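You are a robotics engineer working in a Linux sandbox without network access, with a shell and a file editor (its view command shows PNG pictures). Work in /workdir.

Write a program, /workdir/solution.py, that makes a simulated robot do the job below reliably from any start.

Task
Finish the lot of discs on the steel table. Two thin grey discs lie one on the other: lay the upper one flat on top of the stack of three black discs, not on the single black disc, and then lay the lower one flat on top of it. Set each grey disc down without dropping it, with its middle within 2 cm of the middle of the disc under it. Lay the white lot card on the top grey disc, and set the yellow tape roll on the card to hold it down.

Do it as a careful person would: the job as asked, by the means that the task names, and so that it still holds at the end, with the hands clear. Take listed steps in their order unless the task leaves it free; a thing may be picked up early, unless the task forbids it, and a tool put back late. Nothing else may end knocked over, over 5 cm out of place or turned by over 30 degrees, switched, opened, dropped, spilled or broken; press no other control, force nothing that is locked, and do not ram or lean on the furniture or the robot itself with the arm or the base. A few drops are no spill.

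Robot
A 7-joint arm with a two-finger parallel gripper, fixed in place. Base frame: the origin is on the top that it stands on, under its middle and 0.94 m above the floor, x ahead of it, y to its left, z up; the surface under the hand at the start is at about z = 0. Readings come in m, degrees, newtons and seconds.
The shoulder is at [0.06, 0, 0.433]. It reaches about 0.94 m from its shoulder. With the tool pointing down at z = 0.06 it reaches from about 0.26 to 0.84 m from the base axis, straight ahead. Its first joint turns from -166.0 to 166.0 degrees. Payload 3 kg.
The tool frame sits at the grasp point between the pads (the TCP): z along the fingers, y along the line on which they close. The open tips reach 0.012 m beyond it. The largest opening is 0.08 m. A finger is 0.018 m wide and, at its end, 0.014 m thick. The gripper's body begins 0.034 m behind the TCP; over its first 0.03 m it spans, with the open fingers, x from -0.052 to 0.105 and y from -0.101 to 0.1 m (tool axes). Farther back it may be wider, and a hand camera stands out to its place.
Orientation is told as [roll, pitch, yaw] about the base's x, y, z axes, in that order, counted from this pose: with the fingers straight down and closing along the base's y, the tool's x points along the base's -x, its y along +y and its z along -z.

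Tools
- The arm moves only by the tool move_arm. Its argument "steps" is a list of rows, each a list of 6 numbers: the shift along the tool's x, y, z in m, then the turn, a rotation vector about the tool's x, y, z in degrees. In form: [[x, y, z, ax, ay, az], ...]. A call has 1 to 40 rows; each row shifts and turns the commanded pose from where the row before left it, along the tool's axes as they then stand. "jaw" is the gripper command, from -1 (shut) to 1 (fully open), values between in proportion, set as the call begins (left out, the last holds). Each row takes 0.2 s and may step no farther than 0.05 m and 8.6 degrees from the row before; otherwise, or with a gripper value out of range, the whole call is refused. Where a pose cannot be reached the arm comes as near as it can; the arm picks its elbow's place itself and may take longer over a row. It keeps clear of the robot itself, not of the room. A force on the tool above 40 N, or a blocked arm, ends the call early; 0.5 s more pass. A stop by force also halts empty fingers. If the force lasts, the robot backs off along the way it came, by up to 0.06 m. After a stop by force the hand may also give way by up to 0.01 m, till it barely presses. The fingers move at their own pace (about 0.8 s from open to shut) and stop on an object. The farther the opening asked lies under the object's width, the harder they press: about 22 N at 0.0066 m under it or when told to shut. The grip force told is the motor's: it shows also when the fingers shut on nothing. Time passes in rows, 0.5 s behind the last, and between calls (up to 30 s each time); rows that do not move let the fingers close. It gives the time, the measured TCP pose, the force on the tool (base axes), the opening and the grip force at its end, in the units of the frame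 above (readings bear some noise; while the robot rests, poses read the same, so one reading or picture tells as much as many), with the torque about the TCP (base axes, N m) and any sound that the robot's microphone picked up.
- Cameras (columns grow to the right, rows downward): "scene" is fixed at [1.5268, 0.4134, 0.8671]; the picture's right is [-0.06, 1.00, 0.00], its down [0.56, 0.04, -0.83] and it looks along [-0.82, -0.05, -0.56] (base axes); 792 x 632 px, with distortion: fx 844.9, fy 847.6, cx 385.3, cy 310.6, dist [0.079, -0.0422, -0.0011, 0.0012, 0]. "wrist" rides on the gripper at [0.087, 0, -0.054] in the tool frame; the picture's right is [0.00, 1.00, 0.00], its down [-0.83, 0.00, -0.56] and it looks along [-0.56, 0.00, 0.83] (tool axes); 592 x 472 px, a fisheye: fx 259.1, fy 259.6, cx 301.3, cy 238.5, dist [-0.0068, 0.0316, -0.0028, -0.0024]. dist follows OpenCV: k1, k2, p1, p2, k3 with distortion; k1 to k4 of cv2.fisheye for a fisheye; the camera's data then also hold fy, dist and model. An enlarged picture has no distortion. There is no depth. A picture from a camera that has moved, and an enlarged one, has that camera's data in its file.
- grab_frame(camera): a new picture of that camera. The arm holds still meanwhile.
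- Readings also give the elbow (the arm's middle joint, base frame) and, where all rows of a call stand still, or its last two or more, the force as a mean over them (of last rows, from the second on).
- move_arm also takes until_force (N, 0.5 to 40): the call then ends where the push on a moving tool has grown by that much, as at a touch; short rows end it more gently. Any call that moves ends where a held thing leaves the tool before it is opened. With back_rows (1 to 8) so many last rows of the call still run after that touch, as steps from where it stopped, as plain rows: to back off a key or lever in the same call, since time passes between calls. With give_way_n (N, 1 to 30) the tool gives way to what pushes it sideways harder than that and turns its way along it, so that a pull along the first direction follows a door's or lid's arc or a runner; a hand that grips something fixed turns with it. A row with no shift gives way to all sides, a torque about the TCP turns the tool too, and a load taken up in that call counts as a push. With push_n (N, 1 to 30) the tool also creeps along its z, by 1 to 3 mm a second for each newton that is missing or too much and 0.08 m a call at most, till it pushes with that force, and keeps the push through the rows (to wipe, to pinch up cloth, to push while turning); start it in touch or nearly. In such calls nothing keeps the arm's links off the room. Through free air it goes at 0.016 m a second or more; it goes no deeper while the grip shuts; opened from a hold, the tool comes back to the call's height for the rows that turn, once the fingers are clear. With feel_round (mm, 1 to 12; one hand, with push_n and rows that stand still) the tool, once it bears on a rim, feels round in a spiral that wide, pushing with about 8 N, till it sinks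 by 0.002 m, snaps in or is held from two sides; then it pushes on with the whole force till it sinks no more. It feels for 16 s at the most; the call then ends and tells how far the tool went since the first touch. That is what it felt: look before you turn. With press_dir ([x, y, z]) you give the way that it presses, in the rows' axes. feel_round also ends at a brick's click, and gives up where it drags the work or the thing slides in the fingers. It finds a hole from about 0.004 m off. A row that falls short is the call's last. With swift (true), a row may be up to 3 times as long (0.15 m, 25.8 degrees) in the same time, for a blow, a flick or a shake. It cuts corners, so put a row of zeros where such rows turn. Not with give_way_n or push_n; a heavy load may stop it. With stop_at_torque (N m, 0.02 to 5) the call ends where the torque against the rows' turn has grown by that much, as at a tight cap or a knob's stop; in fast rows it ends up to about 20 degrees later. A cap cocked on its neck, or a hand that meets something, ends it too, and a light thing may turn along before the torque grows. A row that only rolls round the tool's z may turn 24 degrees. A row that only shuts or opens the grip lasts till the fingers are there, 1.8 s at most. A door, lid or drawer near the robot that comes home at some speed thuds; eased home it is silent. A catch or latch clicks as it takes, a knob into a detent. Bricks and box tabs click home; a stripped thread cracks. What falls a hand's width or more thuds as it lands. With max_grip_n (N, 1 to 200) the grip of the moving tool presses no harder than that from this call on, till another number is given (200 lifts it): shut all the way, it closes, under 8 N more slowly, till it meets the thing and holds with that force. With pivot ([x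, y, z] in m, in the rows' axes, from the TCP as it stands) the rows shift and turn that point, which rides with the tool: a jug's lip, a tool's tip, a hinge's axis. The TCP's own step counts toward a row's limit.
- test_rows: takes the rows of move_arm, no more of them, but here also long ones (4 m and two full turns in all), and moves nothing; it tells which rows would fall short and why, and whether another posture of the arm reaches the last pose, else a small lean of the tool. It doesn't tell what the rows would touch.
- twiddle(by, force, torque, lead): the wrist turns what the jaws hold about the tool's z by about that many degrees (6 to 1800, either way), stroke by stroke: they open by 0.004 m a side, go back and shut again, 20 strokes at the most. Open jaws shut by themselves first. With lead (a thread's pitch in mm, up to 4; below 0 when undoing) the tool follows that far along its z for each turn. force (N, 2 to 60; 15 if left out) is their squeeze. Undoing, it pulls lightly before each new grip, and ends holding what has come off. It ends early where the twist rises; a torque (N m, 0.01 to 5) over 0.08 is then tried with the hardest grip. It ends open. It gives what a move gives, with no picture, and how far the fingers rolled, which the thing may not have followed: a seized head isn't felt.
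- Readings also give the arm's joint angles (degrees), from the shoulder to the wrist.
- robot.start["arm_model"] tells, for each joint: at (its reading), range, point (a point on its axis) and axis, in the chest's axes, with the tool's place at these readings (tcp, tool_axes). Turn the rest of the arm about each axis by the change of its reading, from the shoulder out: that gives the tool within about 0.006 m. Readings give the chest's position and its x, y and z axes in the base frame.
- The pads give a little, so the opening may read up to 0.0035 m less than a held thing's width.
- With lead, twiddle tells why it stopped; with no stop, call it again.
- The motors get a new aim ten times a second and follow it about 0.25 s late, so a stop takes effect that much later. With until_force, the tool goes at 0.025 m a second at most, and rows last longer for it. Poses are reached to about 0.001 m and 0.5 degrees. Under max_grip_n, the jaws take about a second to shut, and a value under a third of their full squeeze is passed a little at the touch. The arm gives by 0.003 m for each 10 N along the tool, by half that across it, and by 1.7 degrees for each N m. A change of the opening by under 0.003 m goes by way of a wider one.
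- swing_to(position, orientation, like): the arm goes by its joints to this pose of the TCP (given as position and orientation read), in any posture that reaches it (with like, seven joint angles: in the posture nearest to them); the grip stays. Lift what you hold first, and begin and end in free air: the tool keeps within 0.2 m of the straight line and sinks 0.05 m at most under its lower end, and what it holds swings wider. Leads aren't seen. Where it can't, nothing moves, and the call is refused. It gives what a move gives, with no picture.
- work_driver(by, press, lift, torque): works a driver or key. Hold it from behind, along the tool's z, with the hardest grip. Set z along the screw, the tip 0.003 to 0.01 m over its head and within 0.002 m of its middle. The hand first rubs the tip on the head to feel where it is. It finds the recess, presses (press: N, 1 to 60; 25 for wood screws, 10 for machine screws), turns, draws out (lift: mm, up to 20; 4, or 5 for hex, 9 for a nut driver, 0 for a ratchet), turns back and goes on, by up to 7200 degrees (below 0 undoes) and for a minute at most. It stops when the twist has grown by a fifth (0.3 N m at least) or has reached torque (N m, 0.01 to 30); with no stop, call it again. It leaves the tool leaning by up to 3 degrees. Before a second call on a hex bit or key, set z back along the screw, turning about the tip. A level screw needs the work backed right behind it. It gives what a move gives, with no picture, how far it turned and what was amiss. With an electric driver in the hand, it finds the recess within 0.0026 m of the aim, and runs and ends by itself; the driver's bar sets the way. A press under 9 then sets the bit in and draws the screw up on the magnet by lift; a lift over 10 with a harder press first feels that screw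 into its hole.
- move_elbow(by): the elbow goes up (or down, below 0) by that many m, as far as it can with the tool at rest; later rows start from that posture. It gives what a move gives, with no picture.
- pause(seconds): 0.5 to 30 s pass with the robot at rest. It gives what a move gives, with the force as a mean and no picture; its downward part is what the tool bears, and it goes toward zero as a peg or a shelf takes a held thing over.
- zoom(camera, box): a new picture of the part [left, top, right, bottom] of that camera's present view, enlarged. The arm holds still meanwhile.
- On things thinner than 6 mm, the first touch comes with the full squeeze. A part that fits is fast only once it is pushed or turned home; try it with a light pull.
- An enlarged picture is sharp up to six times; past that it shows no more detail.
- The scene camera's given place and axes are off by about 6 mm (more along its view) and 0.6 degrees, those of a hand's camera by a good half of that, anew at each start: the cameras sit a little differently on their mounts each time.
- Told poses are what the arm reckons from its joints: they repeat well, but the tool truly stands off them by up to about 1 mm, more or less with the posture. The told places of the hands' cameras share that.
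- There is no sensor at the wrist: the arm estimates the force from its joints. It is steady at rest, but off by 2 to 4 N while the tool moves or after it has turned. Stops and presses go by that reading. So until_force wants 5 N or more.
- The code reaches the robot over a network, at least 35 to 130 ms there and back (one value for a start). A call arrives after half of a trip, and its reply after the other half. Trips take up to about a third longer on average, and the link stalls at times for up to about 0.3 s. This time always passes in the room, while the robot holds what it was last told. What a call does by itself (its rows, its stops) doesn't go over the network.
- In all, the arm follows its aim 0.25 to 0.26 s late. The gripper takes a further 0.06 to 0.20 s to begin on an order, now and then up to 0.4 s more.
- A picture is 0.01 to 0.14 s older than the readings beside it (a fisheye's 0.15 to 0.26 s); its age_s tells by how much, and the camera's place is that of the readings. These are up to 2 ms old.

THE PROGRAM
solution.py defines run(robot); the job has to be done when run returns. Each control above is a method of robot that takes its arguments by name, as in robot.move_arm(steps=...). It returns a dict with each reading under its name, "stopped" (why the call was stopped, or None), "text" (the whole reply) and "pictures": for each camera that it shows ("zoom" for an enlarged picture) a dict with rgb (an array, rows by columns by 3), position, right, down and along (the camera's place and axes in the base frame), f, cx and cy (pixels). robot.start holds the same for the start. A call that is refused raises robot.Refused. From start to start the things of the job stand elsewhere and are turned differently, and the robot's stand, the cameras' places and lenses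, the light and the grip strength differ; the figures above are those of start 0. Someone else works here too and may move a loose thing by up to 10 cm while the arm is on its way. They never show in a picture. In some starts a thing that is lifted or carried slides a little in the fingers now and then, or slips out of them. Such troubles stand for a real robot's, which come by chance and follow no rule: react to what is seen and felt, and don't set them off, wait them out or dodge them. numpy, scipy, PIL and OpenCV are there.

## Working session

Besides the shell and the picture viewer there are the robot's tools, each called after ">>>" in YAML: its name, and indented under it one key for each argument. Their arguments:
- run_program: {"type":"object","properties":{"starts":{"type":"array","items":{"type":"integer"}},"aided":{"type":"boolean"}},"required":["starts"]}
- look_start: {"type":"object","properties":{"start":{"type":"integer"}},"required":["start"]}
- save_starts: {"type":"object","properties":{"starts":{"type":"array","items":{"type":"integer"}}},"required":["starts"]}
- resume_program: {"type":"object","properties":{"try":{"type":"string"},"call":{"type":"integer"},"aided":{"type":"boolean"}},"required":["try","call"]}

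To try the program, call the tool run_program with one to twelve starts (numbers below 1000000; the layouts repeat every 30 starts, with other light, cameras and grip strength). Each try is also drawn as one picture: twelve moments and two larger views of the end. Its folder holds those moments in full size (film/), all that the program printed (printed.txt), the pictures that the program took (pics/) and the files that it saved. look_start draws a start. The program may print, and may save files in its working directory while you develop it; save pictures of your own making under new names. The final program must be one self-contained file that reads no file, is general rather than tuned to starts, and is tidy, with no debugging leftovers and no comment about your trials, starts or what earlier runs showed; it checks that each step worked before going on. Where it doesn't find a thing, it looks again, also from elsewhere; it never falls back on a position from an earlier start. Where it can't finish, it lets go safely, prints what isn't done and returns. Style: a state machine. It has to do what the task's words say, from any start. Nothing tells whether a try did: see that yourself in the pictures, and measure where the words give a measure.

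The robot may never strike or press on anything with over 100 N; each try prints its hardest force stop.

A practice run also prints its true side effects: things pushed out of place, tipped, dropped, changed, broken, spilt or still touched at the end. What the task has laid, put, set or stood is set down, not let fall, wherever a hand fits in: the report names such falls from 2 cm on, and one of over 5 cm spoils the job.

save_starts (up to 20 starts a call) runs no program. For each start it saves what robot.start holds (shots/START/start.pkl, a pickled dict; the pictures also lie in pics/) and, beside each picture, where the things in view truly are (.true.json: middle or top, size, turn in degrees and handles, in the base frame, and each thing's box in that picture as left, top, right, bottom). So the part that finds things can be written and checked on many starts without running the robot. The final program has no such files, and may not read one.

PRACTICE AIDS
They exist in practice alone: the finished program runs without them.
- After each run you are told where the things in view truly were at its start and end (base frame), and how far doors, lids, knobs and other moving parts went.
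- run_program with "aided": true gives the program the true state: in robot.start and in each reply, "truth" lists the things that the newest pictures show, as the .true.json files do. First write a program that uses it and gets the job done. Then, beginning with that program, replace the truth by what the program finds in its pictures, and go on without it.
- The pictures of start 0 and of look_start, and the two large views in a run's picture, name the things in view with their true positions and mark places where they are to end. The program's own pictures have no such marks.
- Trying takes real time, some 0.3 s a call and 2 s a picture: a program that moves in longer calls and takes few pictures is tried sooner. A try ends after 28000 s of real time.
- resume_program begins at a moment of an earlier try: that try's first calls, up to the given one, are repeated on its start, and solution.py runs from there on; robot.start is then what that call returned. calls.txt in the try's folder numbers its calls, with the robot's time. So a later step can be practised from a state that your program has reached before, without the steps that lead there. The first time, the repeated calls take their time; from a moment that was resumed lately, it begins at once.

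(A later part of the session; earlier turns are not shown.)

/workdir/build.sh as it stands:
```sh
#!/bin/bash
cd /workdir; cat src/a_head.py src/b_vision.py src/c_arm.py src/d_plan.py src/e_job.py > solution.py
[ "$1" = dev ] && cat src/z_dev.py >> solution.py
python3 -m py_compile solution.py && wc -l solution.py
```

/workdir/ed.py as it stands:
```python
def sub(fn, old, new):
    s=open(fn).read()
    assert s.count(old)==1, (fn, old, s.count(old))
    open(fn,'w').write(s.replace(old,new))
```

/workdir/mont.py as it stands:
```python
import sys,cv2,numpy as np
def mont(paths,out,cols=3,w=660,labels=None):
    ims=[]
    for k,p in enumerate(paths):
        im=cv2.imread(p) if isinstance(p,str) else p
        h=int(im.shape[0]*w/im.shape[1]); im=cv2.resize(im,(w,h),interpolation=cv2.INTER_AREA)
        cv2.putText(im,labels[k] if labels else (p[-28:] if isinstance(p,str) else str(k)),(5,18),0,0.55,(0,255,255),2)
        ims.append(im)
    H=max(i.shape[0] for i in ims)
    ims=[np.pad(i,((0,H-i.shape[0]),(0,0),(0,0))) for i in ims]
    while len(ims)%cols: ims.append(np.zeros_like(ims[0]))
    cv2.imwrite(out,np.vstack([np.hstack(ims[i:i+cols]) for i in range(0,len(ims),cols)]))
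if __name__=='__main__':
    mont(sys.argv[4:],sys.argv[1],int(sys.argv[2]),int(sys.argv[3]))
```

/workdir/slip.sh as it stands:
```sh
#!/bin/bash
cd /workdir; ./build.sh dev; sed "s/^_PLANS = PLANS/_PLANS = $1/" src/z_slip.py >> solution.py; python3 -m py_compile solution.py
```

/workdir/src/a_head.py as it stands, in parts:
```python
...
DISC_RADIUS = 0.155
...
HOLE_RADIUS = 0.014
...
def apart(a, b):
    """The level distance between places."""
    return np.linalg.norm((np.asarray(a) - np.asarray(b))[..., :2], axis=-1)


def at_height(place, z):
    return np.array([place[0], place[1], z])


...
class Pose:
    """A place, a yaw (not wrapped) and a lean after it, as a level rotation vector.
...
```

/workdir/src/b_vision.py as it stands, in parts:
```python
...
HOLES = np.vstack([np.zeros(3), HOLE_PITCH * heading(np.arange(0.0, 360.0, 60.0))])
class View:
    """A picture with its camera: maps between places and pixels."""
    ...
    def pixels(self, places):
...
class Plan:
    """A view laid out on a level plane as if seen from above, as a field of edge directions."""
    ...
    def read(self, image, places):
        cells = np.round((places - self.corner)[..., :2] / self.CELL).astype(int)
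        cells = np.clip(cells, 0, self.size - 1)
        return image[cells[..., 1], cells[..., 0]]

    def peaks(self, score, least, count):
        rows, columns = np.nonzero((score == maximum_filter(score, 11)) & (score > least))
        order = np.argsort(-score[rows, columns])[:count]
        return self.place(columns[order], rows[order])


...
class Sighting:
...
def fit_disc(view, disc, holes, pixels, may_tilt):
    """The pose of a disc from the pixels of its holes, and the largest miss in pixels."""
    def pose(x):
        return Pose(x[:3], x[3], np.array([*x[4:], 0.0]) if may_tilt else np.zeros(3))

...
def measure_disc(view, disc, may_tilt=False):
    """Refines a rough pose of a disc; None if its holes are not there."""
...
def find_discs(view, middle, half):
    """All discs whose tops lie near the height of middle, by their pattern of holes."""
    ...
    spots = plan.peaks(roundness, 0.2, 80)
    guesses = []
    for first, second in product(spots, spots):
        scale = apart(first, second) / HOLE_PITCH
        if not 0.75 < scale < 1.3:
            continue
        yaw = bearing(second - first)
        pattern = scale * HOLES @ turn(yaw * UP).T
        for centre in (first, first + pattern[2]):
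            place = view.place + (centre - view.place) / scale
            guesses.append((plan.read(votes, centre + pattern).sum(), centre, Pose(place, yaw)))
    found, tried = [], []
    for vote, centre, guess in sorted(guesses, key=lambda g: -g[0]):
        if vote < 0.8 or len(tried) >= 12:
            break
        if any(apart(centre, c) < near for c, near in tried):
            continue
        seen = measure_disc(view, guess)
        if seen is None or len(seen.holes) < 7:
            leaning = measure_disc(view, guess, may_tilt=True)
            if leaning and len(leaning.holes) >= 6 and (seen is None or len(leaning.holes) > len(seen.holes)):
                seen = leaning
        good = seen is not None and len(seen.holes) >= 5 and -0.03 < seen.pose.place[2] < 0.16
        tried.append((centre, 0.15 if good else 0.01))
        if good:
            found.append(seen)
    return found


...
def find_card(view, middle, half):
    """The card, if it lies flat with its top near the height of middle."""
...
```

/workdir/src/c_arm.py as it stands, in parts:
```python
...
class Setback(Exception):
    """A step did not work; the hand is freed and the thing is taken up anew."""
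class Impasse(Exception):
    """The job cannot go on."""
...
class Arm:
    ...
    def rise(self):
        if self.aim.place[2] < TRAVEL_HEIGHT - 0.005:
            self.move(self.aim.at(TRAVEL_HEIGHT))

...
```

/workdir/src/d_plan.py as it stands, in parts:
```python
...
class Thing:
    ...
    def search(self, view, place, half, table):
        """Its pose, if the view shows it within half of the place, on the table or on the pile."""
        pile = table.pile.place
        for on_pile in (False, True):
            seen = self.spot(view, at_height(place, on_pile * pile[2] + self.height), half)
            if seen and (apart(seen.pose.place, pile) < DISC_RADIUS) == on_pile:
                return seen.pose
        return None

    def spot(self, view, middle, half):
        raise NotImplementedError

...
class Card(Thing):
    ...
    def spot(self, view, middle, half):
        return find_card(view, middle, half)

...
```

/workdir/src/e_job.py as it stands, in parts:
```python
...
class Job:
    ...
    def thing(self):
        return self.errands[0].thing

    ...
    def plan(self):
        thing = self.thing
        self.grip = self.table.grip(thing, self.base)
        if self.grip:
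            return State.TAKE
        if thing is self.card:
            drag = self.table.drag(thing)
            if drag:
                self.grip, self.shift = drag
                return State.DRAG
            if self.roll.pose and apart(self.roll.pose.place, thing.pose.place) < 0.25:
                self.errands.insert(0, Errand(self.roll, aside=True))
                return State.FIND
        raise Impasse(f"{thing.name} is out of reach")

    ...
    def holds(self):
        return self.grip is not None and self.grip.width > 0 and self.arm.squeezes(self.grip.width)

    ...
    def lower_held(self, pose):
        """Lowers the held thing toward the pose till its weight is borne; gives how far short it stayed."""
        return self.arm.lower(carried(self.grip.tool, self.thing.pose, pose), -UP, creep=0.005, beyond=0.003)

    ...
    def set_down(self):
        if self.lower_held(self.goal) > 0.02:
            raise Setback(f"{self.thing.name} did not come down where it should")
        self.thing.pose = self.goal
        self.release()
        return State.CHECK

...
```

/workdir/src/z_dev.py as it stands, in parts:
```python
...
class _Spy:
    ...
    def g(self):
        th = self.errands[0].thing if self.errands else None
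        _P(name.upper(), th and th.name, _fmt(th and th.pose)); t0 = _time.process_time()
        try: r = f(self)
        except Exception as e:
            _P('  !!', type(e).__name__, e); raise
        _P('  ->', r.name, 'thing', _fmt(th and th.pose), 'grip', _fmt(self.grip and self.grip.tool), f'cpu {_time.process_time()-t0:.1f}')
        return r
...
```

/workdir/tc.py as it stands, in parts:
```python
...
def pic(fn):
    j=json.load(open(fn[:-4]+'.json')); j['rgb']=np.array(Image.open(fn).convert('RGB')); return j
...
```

View /workdir/runs/018_start0/film.png

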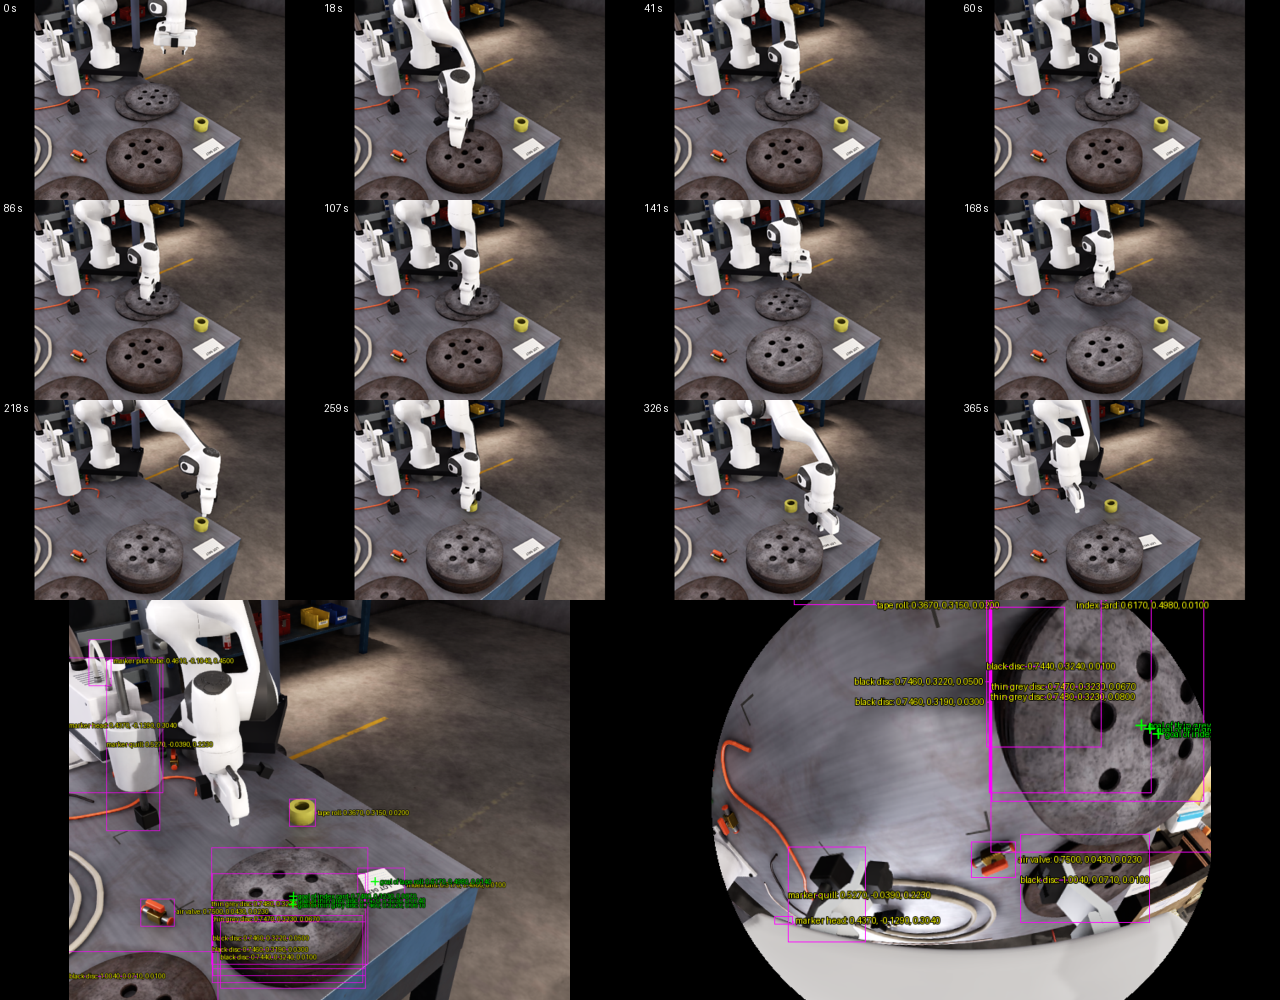

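View /workdir/runs/018_start4/film.png

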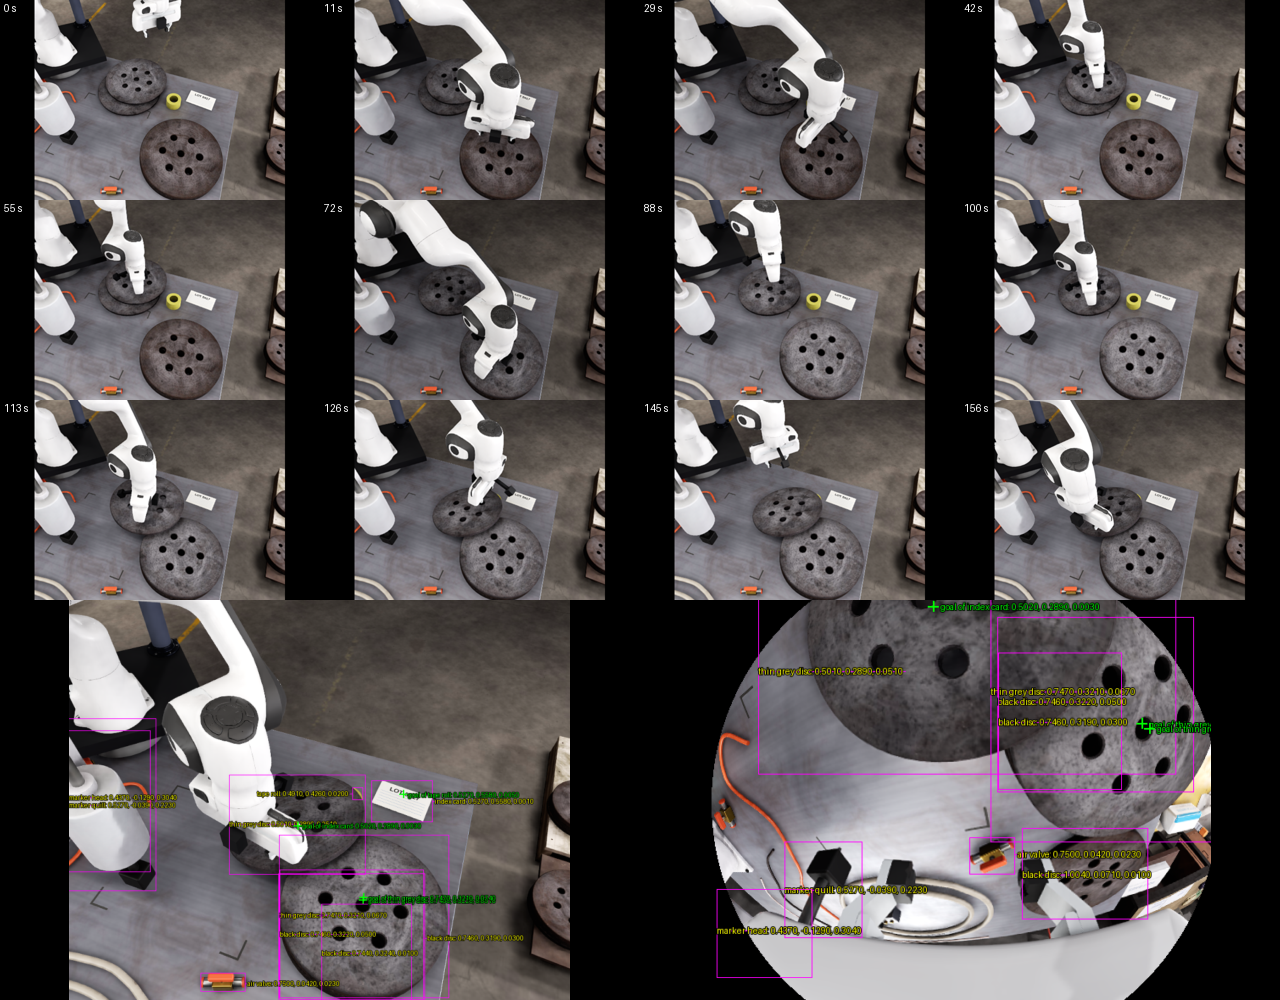

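```bash
cd /workdir; for s in 0 1 2 3 4 5; do echo == $s; head -2 runs/018_start$s/log.txt; grep -A14 '!! Setback the arm was stopped (INJ' runs/018_start$s/log.txt | grep -E "pic|^FIND" | cut -c1-300; done
```

```text
== 0
cwd /workdir/runs/018_start0
plan {'upper0': 0.5, 'lot1': 0.3, 'tape0': 0.9}
FIND the upper grey disc [290.6, 319.4, 61.9] y165.0 t0.9
   44 pic wrist [('thin g', [0.292, 0.319, 0.02], -135.0, 0), ('black ', [0.746, 0.322, 0.05], -125.0, 0), ('thin g', [0.325, 0.269, 0.007], -135.0, 0), ('index ', [0.641, 0.598, 0.001], -50.0, 0), ('tape r', [0.499, 0.571, 0.02], 146.0, 0)]
FIND the tape roll [498.6, 572.7, 137.1] y0.0 t0.1
   128 pic wrist [('thin g', [0.747, 0.323, 0.067], 175.0, 0), ('black ', [0.746, 0.322, 0.05], -125.0, 0), ('thin g', [0.748, 0.323, 0.08], -155.0, 0), ('index ', [0.641, 0.598, 0.001], -50.0, 0), ('tape r', [0.499, 0.572, 0.02], 146.0, 0)]
FIND the lot card [635.5, 472.2, 105.8] y124.6 t0.1
   187 pic wrist [('thin g', [0.747, 0.323, 0.067], 175.0, 0), ('black ', [0.746, 0.322, 0.05], -125.0, 0), ('thin g', [0.748, 0.323, 0.08], -155.0, 0), ('index ', [0.617, 0.498, 0.01], -55.0, 9), ('tape r', [0.367, 0.315, 0.02], 132.0, 0)]
   189 pic scene [('thin g', [0.747, 0.323, 0.067], 175.0, 0), ('black ', [0.746, 0.322, 0.05], -125.0, 0), ('thin g', [0.748, 0.323, 0.08], -155.0, 0), ('index ', [0.617, 0.498, 0.01], -55.0, 9), ('tape r', [0.367, 0.315, 0.02], 132.0, 0)]
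   192 pic wrist [('thin g', [0.747, 0.323, 0.067], 175.0, 0), ('black ', [0.746, 0.322, 0.05], -125.0, 0), ('thin g', [0.748, 0.323, 0.08], -155.0, 0), ('index ', [0.617, 0.498, 0.01], -55.0, 9), ('tape r', [0.367, 0.315, 0.02], 132.0, 0)]
   195 pic wrist [('thin g', [0.747, 0.323, 0.067], 175.0, 0), ('black ', [0.746, 0.322, 0.05], -125.0, 0), ('thin g', [0.748, 0.323, 0.08], -155.0, 0), ('index ', [0.617, 0.498, 0.01], -55.0, 9), ('tape r', [0.367, 0.315, 0.02], 132.0, 0)]
== 1
cwd /workdir/runs/018_start1
plan {'upper1': 0.2, 'lot0': 0.6, 'tape1': 0.3}
FIND the upper grey disc [541.4, -41.0, 97.3] y-26.5 t0.9
   45 pic wrist [('thin g', [0.542, -0.042, 0.02], 154.0, 0), ('black ', [0.805, -0.3, 0.05], -170.0, 0), ('thin g', [0.47, -0.04, 0.007], 180.0, 0), ('index ', [0.919, 0.061, 0.001], -72.0, 0), ('tape r', [0.815, -0.044, 0.02], 178.0, 0)]
FIND the tape roll [729.2, -38.6, 143.8] y-1.0 t0.1
   115 pic wrist [('thin g', [0.802, -0.299, 0.067], 158.0, 0), ('black ', [0.805, -0.3, 0.05], -170.0, 0), ('thin g', [0.801, -0.299, 0.08], -142.0, 0), ('index ', [0.92, 0.061, 0.001], -71.0, 0), ('tape r', [0.874, -0.024, 0.02], 14.0, 180)]
FIND the lot card [793.6, 62.2, 63.9] y109.7 t0.1
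   173 pic wrist []
== 2
cwd /workdir/runs/018_start2
plan {'upper1': 0.5, 'lot1': 0.6, 'tape1': 0.9}
FIND the upper grey disc [491.8, 294.2, 96.5] y-24.8 t1.0
   45 pic wrist [('thin g', [0.492, 0.295, 0.053], -144.0, 12), ('black ', [0.711, 0.287, 0.05], -125.0, 0), ('thin g', [0.29, 0.233, 0.007], -135.0, 0), ('index ', [0.528, 0.516, 0.001], -100.0, 0), ('tape r', [0.366, 0.502, 0.02], -36.0, 0)]
FIND the lot card [640.8, 379.2, 105.3] y64.1 t0.2
   111 pic wrist [('thin g', [0.713, 0.286, 0.067], -156.0, 0), ('black ', [0.711, 0.287, 0.05], -125.0, 0), ('thin g', [0.715, 0.287, 0.08], -156.0, 0), ('index ', [0.64, 0.378, 0.087], -116.0, 0), ('tape r', [0.366, 0.502, 0.02], -36.0, 0)]
== 3
cwd /workdir/runs/018_start3
plan {'lower1': 0.75, 'lot1': 0.85, 'tape1': 0.5}
FIND the lower grey disc [644.1, 310.5, 109.3] y-89.7 t1.0
   68 pic wrist [('thin g', [0.747, 0.323, 0.067], 175.0, 0), ('black ', [0.746, 0.322, 0.05], -125.0, 0), ('thin g', [0.644, 0.311, 0.08], -150.0, 0), ('index ', [0.447, 0.525, 0.001], -160.0, 0), ('tape r', [0.516, 0.375, 0.02], -135.0, 0)]
FIND the lot card [693.1, 347.5, 106.0] y-14.2 t0.2
   122 pic wrist [('thin g', [0.747, 0.323, 0.067], 175.0, 0), ('black ', [0.746, 0.322, 0.05], -125.0, 0), ('thin g', [0.748, 0.324, 0.08], 175.0, 0), ('index ', [0.693, 0.348, 0.087], 166.0, 0), ('tape r', [0.516, 0.375, 0.02], -135.0, 0)]
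FIND the tape roll [517.6, 374.7, 57.8] y0.3 t0.1
   169 pic wrist [('thin g', [0.747, 0.323, 0.067], 175.0, 0), ('black ', [0.746, 0.322, 0.05], -125.0, 0), ('thin g', [0.748, 0.324, 0.08], 175.0, 0), ('index ', [0.746, 0.326, 0.087], 160.0, 0), ('tape r', [0.517, 0.374, 0.02], -135.0, 0)]
== 4
cwd /workdir/runs/018_start4
plan {'lower1': 0.4, 'lot1': 0.5, 'tape1': 0.7}
FIND the lower grey disc [500.3, 290.6, 109.4] y-155.6 t1.2
   68 pic wrist [('thin g', [0.747, 0.321, 0.067], 175.0, 0), ('black ', [0.746, 0.322, 0.05], -125.0, 0), ('thin g', [0.501, 0.289, 0.051], -155.0, 17), ('index ', [0.527, 0.558, 0.001], 40.0, 0), ('tape r', [0.491, 0.426, 0.02], -84.0, 0)]
   70 pic scene [('thin g', [0.747, 0.321, 0.067], 175.0, 0), ('black ', [0.746, 0.322, 0.05], -125.0, 0), ('thin g', [0.501, 0.289, 0.051], -155.0, 17), ('index ', [0.527, 0.558, 0.001], 40.0, 0), ('tape r', [0.491, 0.426, 0.02], -84.0, 0)]
   73 pic wrist [('thin g', [0.747, 0.321, 0.067], 175.0, 0), ('black ', [0.746, 0.322, 0.05], -125.0, 0), ('thin g', [0.501, 0.289, 0.051], -155.0, 17), ('index ', [0.527, 0.558, 0.001], 40.0, 0), ('tape r', [0.491, 0.426, 0.02], -84.0, 0)]
   76 pic wrist [('thin g', [0.747, 0.321, 0.067], 175.0, 0), ('black ', [0.746, 0.322, 0.05], -125.0, 0), ('thin g', [0.501, 0.289, 0.051], -155.0, 17), ('index ', [0.527, 0.558, 0.001], 40.0, 0), ('tape r', [0.491, 0.426, 0.02], -84.0, 0)]
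== 5
cwd /workdir/runs/018_start5
plan {'upper1': 0.9, 'lower0': 0.9, 'lot1': 0.72, 'tape1': 0.6}
FIND the upper grey disc [702.7, 321.6, 96.0] y0.2 t1.0
   45 pic wrist [('thin g', [0.704, 0.32, 0.067], -180.0, 0), ('black ', [0.746, 0.322, 0.05], -125.0, 0), ('thin g', [0.325, 0.269, 0.007], -135.0, 0), ('index ', [0.467, 0.611, 0.001], 32.0, 0), ('tape r', [0.554, 0.456, 0.02], 137.0, 0)]
FIND the lower grey disc [327.2, 269.3, 103.5] y-134.8 t0.9
   87 pic wrist [('thin g', [0.747, 0.322, 0.067], 175.0, 0), ('black ', [0.746, 0.322, 0.05], -125.0, 0), ('thin g', [0.329, 0.269, 0.007], -135.0, 0), ('index ', [0.467, 0.611, 0.001], 32.0, 0), ('tape r', [0.554, 0.456, 0.02], 137.0, 0)]
FIND the lot card [665.1, 407.9, 106.5] y5.8 t0.1
   130 pic wrist [('thin g', [0.747, 0.322, 0.067], 175.0, 0), ('black ', [0.746, 0.322, 0.05], -125.0, 0), ('thin g', [0.748, 0.322, 0.08], 175.0, 0), ('index ', [0.664, 0.407, 0.087], 6.0, 0), ('tape r', [0.554, 0.456, 0.02], 137.0, 0)]
FIND the tape roll [555.3, 456.4, 56.4] y0.1 t0.5
   177 pic wrist [('thin g', [0.747, 0.322, 0.067], 175.0, 0), ('black ', [0.746, 0.322, 0.05], -125.0, 0), ('thin g', [0.748, 0.322, 0.08], 175.0, 0), ('index ', [0.749, 0.322, 0.087], -5.0, 0), ('tape r', [0.553, 0.457, 0.02], 137.0, 0)]
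```

```bash
cd /workdir; cat tc.py; ls runs/018_start4/pics | tail -9; ls runs/018_start0/pics | tail -9; ls runs/018_start2/pics | tail -2; tail -8 runs/018_start2/log.txt | cut -c1-300; python3 mont.py v/m1.png 3 590 $(ls runs/018_start4/pics/*wrist.png | tail -7 | head -3) $(ls runs/018_start0/pics/*wrist.png | tail -7 | head -2) $(ls runs/018_start2/pics/*wrist.png | tail -1)
```

```text
exec(open('src/a_head.py').read()+open('src/b_vision.py').read())
import json,sys
from PIL import Image
def pic(fn):
    j=json.load(open(fn[:-4]+'.json')); j['rgb']=np.array(Image.open(fn).convert('RGB')); return j
if __name__=='__main__':
  for n in (135,138,144,159,162):
    p=pic(f'runs/008_start2/pics/{n}_wrist.png')
    v=View(p,np.array([-0.00262,-0.00062,-0.00091,0.03,0.67,-0.5]))
    ring = ROLL_RADIUS * heading(np.arange(0.0, 360.0, 15.0))
    v.hide(np.array([0.7165,0.2872,0.128]) + np.vstack([ring, ring - ROLL_HEIGHT * UP]))
    for off in ([0,0,0],[0.004,0.003,0],[0.02,0.0,0],[0,0.03,0]):
        s=measure_card(v,Pose(np.array([0.7167,0.2875,0.088])+off,53.4),covered=True)
        print(n,off,s and (np.round(s.pose.place*1000,1),round(s.pose.yaw,1),round(s.score,2)))
097_wrist.png
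100_wrist.json
100_wrist.png
104_wrist.json
104_wrist.png
107_wrist.json
107_wrist.png
111_wrist.json
111_wrist.png
230_wrist.png
233_wrist.json
233_wrist.png
236_wrist.json
236_wrist.png
240_wrist.json
240_wrist.png
243_wrist.json
243_wrist.png
137_wrist.json
137_wrist.png
FIND the lot card [640.8, 379.2, 105.3] y64.1 t0.2
   109 swing_to n0 {} t 191.7 [0.5708, 0.34, 0.2] [-0.2, -0.2, 29.5] F [3.8, 0.7, 0.4] op 0.0795 g 0.1 q3 -5.0 q4 113.3  
   111 pic wrist [('thin g', [0.713, 0.286, 0.067], -156.0, 0), ('black ', [0.711, 0.287, 0.05], -125.0, 0), ('thin g', [0.715, 0.287, 0.08], -156.0, 0), ('index ', [0.64, 0.378, 0.087], -116.0, 0), ('tape r', [0.366, 0.502, 0.02], -36.0, 0)]
  -> PLAN thing [746.0, 478.3, 2.0] y154.9 t0.0 grip None cpu 0.1
PLAN the lot card [746.0, 478.3, 2.0] y154.9 t0.0
  !! Impasse the lot card is out of reach
GIVE_UP the lot card [746.0, 478.3, 2.0] y154.9 t0.0
  -> DONE thing [746.0, 478.3, 2.0] y154.9 t0.0 grip None cpu 0.0
```

View /workdir/v/m1.png

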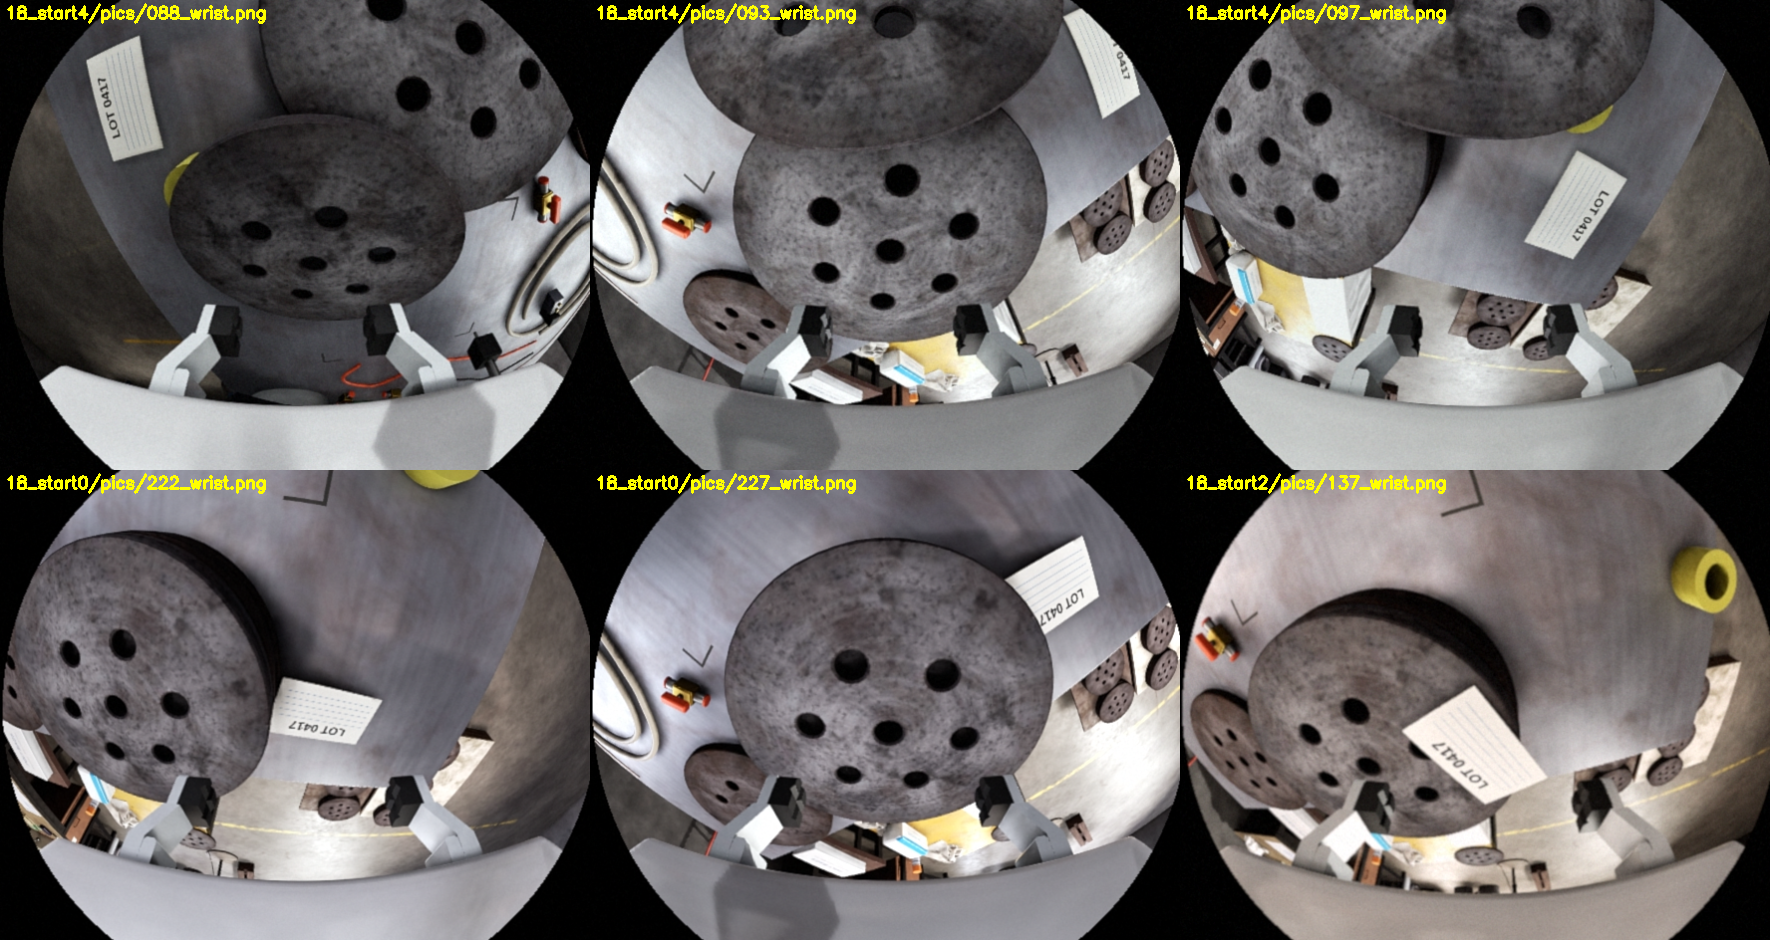

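```bash
cd /workdir; cat > t_lean.py <<'EOF'
from tc import *
import re
def mount_of(d):
    m=[l for l in open(d+'/log.txt') if l.startswith('  mount')][-1]
    a=re.findall(r'\[([^\]]*)\]',m); return np.r_[np.array(a[0].split(),float)/1000,np.array(a[1].split(),float)]
if __name__=='__main__':
    d='runs/018_start4'; v=View(pic(d+'/pics/088_wrist.png'),mount_of(d))
    middle=np.array([0.5,0.29,0.04]); half=0.25
    plan = Plan(v, middle, half)
    y, x = np.mgrid[-10:11, -10:11] * plan.CELL
    radius = np.hypot(x, y) + 1e-9
    ring = np.exp(-0.5 * ((radius - HOLE_RADIUS) / 0.0015) ** 2); ring /= ring.sum()
    roundness = sum(cv2.filter2D(plan.rise[..., k], -1, ring * along / radius) for k, along in enumerate((x, y)))
    spots = plan.peaks(roundness, 0.1, 80)
    for s in spots:
        if apart(s,middle)<0.13: print(np.round(s*1000), round(float(plan.read(roundness,s)),2))
    print([(np.round(s.pose.place*1000),s.pose.tilt,len(s.holes)) for s in find_discs(v,middle,half)])
    s=measure_disc(v,Pose(np.array([0.499,0.289,0.057]),-155,np.array([2.,-17,0])),may_tilt=True); print(s and (s.pose,s.holes))
EOF
python3 t_lean.py
```

```text
[546. 300.  40.] 0.85
[490. 354.  40.] 0.84
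[540. 222.  40.] 0.84
[488. 280.  40.] 0.78
[440. 330.  40.] 0.76
[486. 208.  40.] 0.76
[442. 262.  40.] 0.65
[456. 382.  40.] 0.61
[396. 354.  40.] 0.57
[542. 350.  40.] 0.54
[584. 228.  40.] 0.48
[438. 184.  40.] 0.46
[566. 260.  40.] 0.45
[392. 298.  40.] 0.4
[412. 220.  40.] 0.4
[576. 244.  40.] 0.4
[572. 344.  40.] 0.37
[484. 416.  40.] 0.35
[612. 286.  40.] 0.34
[534. 266.  40.] 0.33
[584. 276.  40.] 0.32
[]
(Pose(place=array([0.49948031, 0.28863254, 0.05740001]), yaw=np.float64(-156.06799449098116), lean=array([  3.37578881, -16.3404362 ,   0.        ])), array([0, 1, 2, 3, 4, 5, 6]))
```

```bash
cd /workdir; cat > slides.py <<'EOF'
import sys,re,glob,numpy as np
for d in sorted(sum((glob.glob(a) for a in sys.argv[1:]),[])):
    L=open(d+'/log.txt').read().split('\n'); out=[]
    for i,l in enumerate(L):
        if l.startswith('CARRY'):
            zg=eval(re.findall(r'\[[^\]]*\]',L[i-2])[0])[2]; z0=eval(re.findall(r'\[[^\]]*\]',l)[0])[2]/1000
        if l.startswith('SET_DOWN'):
            j=i+1
            while 'move_arm' in L[j] and 'jaw' not in L[j]: j+=1
            if 'jaw' not in L[j]: continue
            z=eval(re.findall(r'\[[^\]]*\]',L[j])[0])[2]
            k=j
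            while not L[k].startswith('  '+'->') and not L[k].startswith('  !!'): k+=1
            if '!!' in L[k]: continue
            z1=eval(re.findall(r'\[[^\]]*\]',L[k])[0])[2]/1000
            out.append(f'{l.split()[2]}:{((z-z1)-(zg-z0))*1000:+.1f}')
    print(d,*out)
EOF
python3 slides.py 'runs/01[1367]_*'
```

```text
runs/011_start1 upper:+0.6 lower:-0.1 tape:+0.0 lot:+0.1 tape:+0.5
runs/011_start11 upper:+0.2 lower:+0.5 lot:+0.2 tape:+0.4
runs/011_start12 upper:+0.9 lower:+0.3 tape:+0.0 lot:+0.0 tape:+0.4
runs/011_start28 upper:+0.3 lower:-0.7 lot:-0.0 tape:+0.0
runs/011_start7 upper:+0.3 lower:-0.5 lot:+0.1 tape:+0.4
runs/011_start9 upper:+1.9 lower:-0.6 lot:-0.1 tape:+0.3
runs/013_start10 upper:+0.5 lower:+0.5 lot:+0.1 tape:+0.3
runs/013_start13 upper:+1.0 lower:+0.7 lot:+0.2 tape:+0.6
runs/013_start14 upper:+0.9 lower:+0.4 lot:+0.0 tape:+0.3
runs/013_start15 upper:+0.3 lower:+0.7 lot:+0.1 tape:+0.1
runs/013_start16 upper:+0.5 lower:-0.1 lot:-0.1 tape:+0.1
runs/013_start17 upper:+0.6 lower:+0.3 lot:-0.3 tape:+0.4
runs/013_start18 upper:+0.2 lower:+0.5 lot:-0.2 tape:+0.1
runs/013_start3 upper:+0.0 lower:+0.5 lot:-0.1 tape:+0.1
runs/013_start4 upper:+0.2 lower:+0.6 lot:+0.2 tape:+0.1
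runs/013_start5 upper:+0.9 lower:+1.0 lot:+0.1 tape:+0.3
runs/013_start6 upper:+0.2 lower:+0.7 lot:+0.0 tape:+0.5
runs/013_start8 upper:+0.7 lower:-0.0 lot:+0.1 tape:+0.2
runs/016_start19 upper:+0.3 lower:+0.0 lot:-0.1 tape:+0.0
runs/016_start20 upper:+0.8 lower:+0.4 lot:-0.1 tape:+0.0
runs/016_start21 upper:-0.2 lower:+0.2 lot:-0.5 tape:+0.3
runs/016_start22 upper:+0.0 lower:+0.0 lot:+0.0 tape:-0.0
runs/016_start23 upper:+0.4 lower:+0.7 lot:-0.3 tape:+0.1
runs/016_start24 upper:-0.1 lower:+0.1 lot:+0.2 tape:+0.4
runs/016_start25 upper:+0.9 lower:+0.2 lot:-0.1 tape:+0.1
runs/016_start26 upper:+0.9 lower:+0.3 tape:-0.2 lot:+0.0 tape:+0.5
runs/016_start27 upper:-0.4 lower:-0.3 lot:-0.2 tape:-0.3
runs/016_start29 upper:+0.4 lower:+0.2 lot:-0.1 tape:+0.2
runs/016_start30 upper:+0.3 lower:+0.8 tape:+0.1 lot:+0.3 tape:+0.0
runs/016_start31 upper:+0.4 lower:+0.4 tape:-0.2 lot:-0.2 tape:+0.2
runs/017_start10 upper:+0.7 lower:+0.5 lot:+0.3 tape:-0.1
runs/017_start20 upper:+0.3 lower:+0.8 lot:-0.1 tape:+0.1
runs/017_start21 upper:+0.6 lower:+0.7 lot:-0.1 tape:-0.0
runs/017_start23 upper:+0.2 lower:+0.1 lot:-0.3 tape:-0.1
runs/017_start27 upper:-0.6 lower:-0.5 lot:-0.1 tape:+0.2
runs/017_start29 upper:+0.3 lower:+0.4 lot:+0.2 tape:+0.1
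```

```bash
cd /workdir; cat > /tmp/p3.py <<'EOF'
from ed import sub
J='src/e_job.py'; V='src/b_vision.py'; P='src/d_plan.py'
sub(V,'''        for centre in (first, first + pattern[2]):
            place = view.place + (centre - view.place) / scale
            guesses.append((plan.read(votes, centre + pattern).sum(), centre, Pose(place, yaw)))
    found, tried = [], []
    for vote, centre, guess in sorted(guesses, key=lambda g: -g[0]):
        if vote < 0.8 or len(tried) >= 12:
            break
        if any(apart(centre, c) < near for c, near in tried):
            continue
        seen = measure_disc(view, guess)
        if seen is None or len(seen.holes) < 7:
            leaning = measure_disc(view, guess, may_tilt=True)
''','''        for centre in (first, first + pattern[2]):
            place = view.place + (centre - view.place) / scale
            guesses.append((plan.read(votes, centre + pattern).sum(), centre + pattern, Pose(place, yaw)))
    found, tried = [], []
    for vote, holes, guess in sorted(guesses, key=lambda g: -g[0]):
        if vote < 0.8 or len(tried) >= 12:
            break
        if any(apart(holes[0], centre) < near for centre, near in tried):
            continue
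        seen = measure_disc(view, guess)
        if seen is None or len(seen.holes) < 7:
            likely = np.argmax(plan.read(roundness, spots) - apart(holes[:, None], spots) / 0.05, axis=1)
            guess, _ = fit_disc(view, guess, np.arange(len(HOLES)), view.pixels(spots[likely]), may_tilt=True)
            leaning = measure_disc(view, guess, may_tilt=True) if guess.tilt < 35 else None
''')
sub(V,'''tried.append((centre, 0.15''','''tried.append((holes[0], 0.15''')
sub(P,'''        pile = table.pile.place
        for on_pile in (False, True):
            seen = self.spot(view, at_height(place, on_pile * pile[2] + self.height), half)
            if seen and (apart(seen.pose.place, pile) < DISC_RADIUS) == on_pile:
                return seen.pose
        return None
''','''        pile, found = table.pile.place, []
        for on_pile in (False, True):
            seen = self.spot(view, at_height(place, on_pile * pile[2] + self.height), half)
            if seen and (apart(seen.pose.place, pile) < DISC_RADIUS) == on_pile:
                found.append(seen)
        return max(found, key=lambda s: s.score).pose if found else None
''')
sub(J,'''        raise Impasse(f"{thing.name} is out of reach")''','''        raise Setback(f"{thing.name} is out of reach")''')
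sub(J,'''        if self.lower_held(self.goal) > 0.02:
''','''        if self.lower_held(self.goal) > 0.02 or not self.holds():
''')
EOF
PYTHONPATH=. python3 /tmp/p3.py; python3 t_lean.py | tail -2; cat > t_c.py <<'EOF'
from t_lean import *
d='runs/018_start2'; v=View(pic(d+'/pics/137_wrist.png'),mount_of(d))
for z in (0.002,0.088):
    s=find_card(v,np.array([0.64,0.379,z]),0.25); print(s and (s.pose,s.score))
EOF
python3 t_c.py; cat tv.py | head -60
```

```text
[(array([500., 289.,  57.]), 16.694632333302497, 7)]
(Pose(place=array([0.49948031, 0.28863254, 0.05740001]), yaw=np.float64(-156.06799449098116), lean=array([  3.37578881, -16.3404362 ,   0.        ])), array([0, 1, 2, 3, 4, 5, 6]))
(Pose(place=array([0.74614211, 0.47856591, 0.002     ]), yaw=np.float64(154.71478784382862), lean=array([0., 0., 0.])), np.float64(0.68))
(Pose(place=array([0.64205708, 0.37894967, 0.088     ]), yaw=np.float64(63.81161674590776), lean=array([0., 0., 0.])), np.float64(0.9))
import sys,time,pickle
exec(open('src/a_head.py').read()+open('src/b_vision.py').read())
from cam import load,truth
import os
ids=[int(a) for a in sys.argv[1:]] or sorted(int(d) for d in os.listdir('shots'))
for i in ids:
    s=load(i); T=truth(i); line=f'{i}:'
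    for c in ('scene','wrist'):
        v=View(s['pictures'][c])
        if c=='wrist': v.hide_hand(Pose(np.array(s['position'])),0.08)
        t0=time.time(); D=find_discs(v,np.array([0.55,0.1,0.035]),0.7); t1=time.time()
        C=find_card(v,np.array([0.55,0.2,0.002]),0.65); t2=time.time()
        R=find_roll(v,np.array([0.55,0.2,0.04]),0.65); t3=time.time()
        line+=f' |{c[0]}'
        for d in D:
            t=min([t for t in T if 'disc' in t['name']],key=lambda t:np.linalg.norm(np.array([*t['centre'][:2],t['foot_top_z'][1]])-d.pose.place))
            e=apart(t['centre'],d.pose.place)
            line+=f" {t['name'][0] if e<0.05 else '?'}{e*1000 if e<0.05 else 0:.0f}/z{d.pose.place[2]*1000:.0f}/n{d.score}/r{redness(d)*100:.0f}"+('T' if d.pose.tilt else '')
        for n,x in (('index card',C),('tape roll',R)):
            t=[t for t in T if t['name']==n]
            line+=f" {n[0].upper()}"+('--' if x is None else f"{apart(t[0]['centre'],x.pose.place)*1000:.0f}({x.score:.2f})" if t else '?')
    print(line,flush=True)
print('times',t1-t0,t2-t1,t3-t2)
```

```bash
cd /workdir; python3 tv.py 2>&1 | cut -c1-250; ./slip.sh "[dict(upper1=0.35, lot1=0.62, tape1=0.8), dict(lower1=0.45, lot1=0.8, tape1=0.65), dict(upper1=0.6, lot1=0.6, tape1=0.9), dict(lower1=0.25, lot1=0.15, tape1=0.2), dict(lower1=0.4, lot1=0.5, tape1=0.7), dict(lower1=0.55, lot1=0.4, tape1=0.45)]"
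```

```text
0: |s b9/z67/n7/r15 t11/z34/n7/r1 I6(1.00) T6(1.00) |w t4/z21/n7/r-1 b4/z55/n7/r14 ?0/z48/n5/r-4 I-- T4(1.00)
1: |s b3/z61/n7/r18 t1/z28/n7/r7 I1(1.00) T1(1.00) |w b3/z56/n7/r14 t3/z23/n7/r2 I-- T--
2: |s b17/z73/n7/r23 t15/z44/n7/r13 ?0/z34/n5/r28 I20(1.00) T24(1.00) |w t3/z26/n7/r15 I-- T2(1.00)
3: |s b4/z59/n7/r26 t2/z22/n7/r14 I4(1.00) T2(0.96) |w t4/z27/n7/r10 I980(0.63) T11(0.79)
4: |s b18/z63/n7/r22 t17/z22/n7/r9 I18(1.00) T18(1.00) |w t3/z19/n7/r1 b5/z49/n7/r13 ?0/z-6/n6/r4 I8(1.00) T5(0.99)
5: |s b15/z72/n7/r23 t24/z43/n7/r12 I32(1.00) T27(1.00) |w t1/z23/n7/r21 b3/z59/n7/r34 ?0/z27/n6/r13 I-- T3(1.00)
6: |s b3/z60/n7/r7 t5/z30/n7/r-7 I2(1.00) T1(1.00) |w b2/z63/n7/r10 ?0/z6/n5/r4 I0(1.00) T0(0.99)
7: |s b6/z63/n7/r19 t7/z31/n7/r6 ?0/z21/n5/r23 I8(1.00) T9(1.00) |w b5/z54/n7/r14 t5/z20/n7/r1 I-- T5(1.00)
8: |s b4/z59/n7/r-3 t6/z27/n7/r-14 ?0/z17/n5/r1 I4(1.00) T4(1.00) |w ?0/z16/n7/r5 b3/z56/n6/r4 I-- T7(1.00)
9: |s b4/z71/n7/r23 t5/z34/n7/r9 I6(1.00) T8(0.97) |w t6/z22/n7/r18 I657(0.79) T4(0.89)
10: |s b6/z48/n7/r29 ?0/z4/n7/r31 t8/z18/n7/r16 I10(1.00) T12(1.00) |w b3/z56/n7/r25 t4/z24/n5/r13 I5(1.00) T5(1.00)
11: |s b19/z59/n7/r17 t18/z31/n7/r4 b20/z15/n6/r21 I21(0.99) T21(1.00) |w b2/z61/n7/r9 b2/z24/n7/r11 I-- T1(0.98)
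12: |s b10/z63/n7/r16 ?0/z23/n7/r19 t9/z25/n7/r3 I9(1.00) T9(0.98) |w b4/z58/n7/r3 t4/z25/n6/r-9 ?0/z-29/n5/r-4 I-- T3(0.91)
13: |s b15/z45/n7/r15 t16/z10/n7/r4 I13(1.00) T19(1.00) |w t2/z26/n5/r4 I-- T3(1.00)
14: |s b16/z58/n7/r21 t10/z29/n7/r9 I19(0.74) T22(1.00) |w t6/z28/n7/r6 I3(1.00) T1(1.00)
15: |s b8/z57/n7/r5 ?0/z17/n7/r8 t7/z19/n7/r-6 I6(1.00) T3(1.00) |w ?0/z17/n7/r9 b3/z61/n5/r7 I-- T4(1.00)
16: |s b5/z57/n7/r22 b6/z17/n7/r24 t4/z22/n7/r11 I4(0.99) T3(0.99) |w b5/z60/n7/r22 I-- T9(1.00)
17: |s b5/z66/n7/r-0 t6/z25/n7/r-13 ?0/z27/n6/r2 I2(1.00) T4(1.00) |w b2/z58/n7/r-8 t3/z25/n5/r-19 ?0/z54/n5/r-9 I1(0.98) T3(0.77)
18: |s b10/z53/n7/r35 t11/z21/n7/r22 I12(1.00) T13(0.99) |w t6/z22/n7/r7 I-- T--
19: |s b8/z42/n7/r33 t8/z10/n7/r21 ?0/z-1/n6/r36 I13(1.00) T16(0.99) |w t1/z27/n7/r7 b3/z62/n6/r21 I-- T2(1.00)
20: |s b8/z61/n7/r29 t4/z33/n7/r18 I12(1.00) T11(1.00) |w t7/z28/n7/r16 ?0/z-15/n6/r20 I-- T1(0.78)
21: |s b22/z60/n7/r3 t24/z36/n7/r-6 ?0/z13/n6/r5 I23(1.00) T22(1.00) |w b5/z54/n7/r-4 I7(1.00) T8(1.00)
22: |s b14/z69/n7/r7 t11/z32/n7/r-6 I11(1.00) T10(1.00) |w t3/z28/n6/r4 ?0/z-24/n5/r2 I978(0.77) T2(0.99)
23: |s b17/z62/n7/r31 t15/z33/n7/r17 ?0/z20/n7/r34 I19(1.00) T20(1.00) |w t3/z24/n7/r11 b2/z57/n7/r23 I-- T5(0.84)
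24: |s b5/z60/n7/r20 t1/z21/n7/r9 I4(1.00) T2(1.00) |w t2/z22/n6/r15 ?0/z-4/n5/r9 I1035(0.61) T8(0.97)
25: |s b11/z63/n7/r18 ?0/z21/n7/r22 t11/z34/n7/r7 I12(1.00) T12(1.00) |w t1/z22/n7/r11 ?0/z17/n7/r25 I-- T4(1.00)
26: |s b8/z54/n7/r22 t7/z19/n7/r8 I9(1.00) T8(1.00) |w t5/z26/n7/r3 I-- T11(0.65)
27: |s b13/z64/n7/r8 t13/z26/n7/r-2 I13(1.00) T13(1.00) |w b6/z49/n5/r16 t5/z20/n5/r5 I-- T12(0.89)
28: |s b9/z69/n7/r7 t13/z38/n7/r-5 I15(1.00) T12(1.00) |w b4/z59/n7/r10 b4/z19/n7/r11 I-- T4(0.96)
29: |s b17/z55/n7/r11 t19/z22/n7/r-3 I15(0.98) T15(1.00) |w t1/z30/n7/r-9 ?0/z23/n6/r-1 I1027(0.78) T2(0.99)
times 0.304642915725708 0.36823344230651855 0.006601095199584961
1370 solution.py
```

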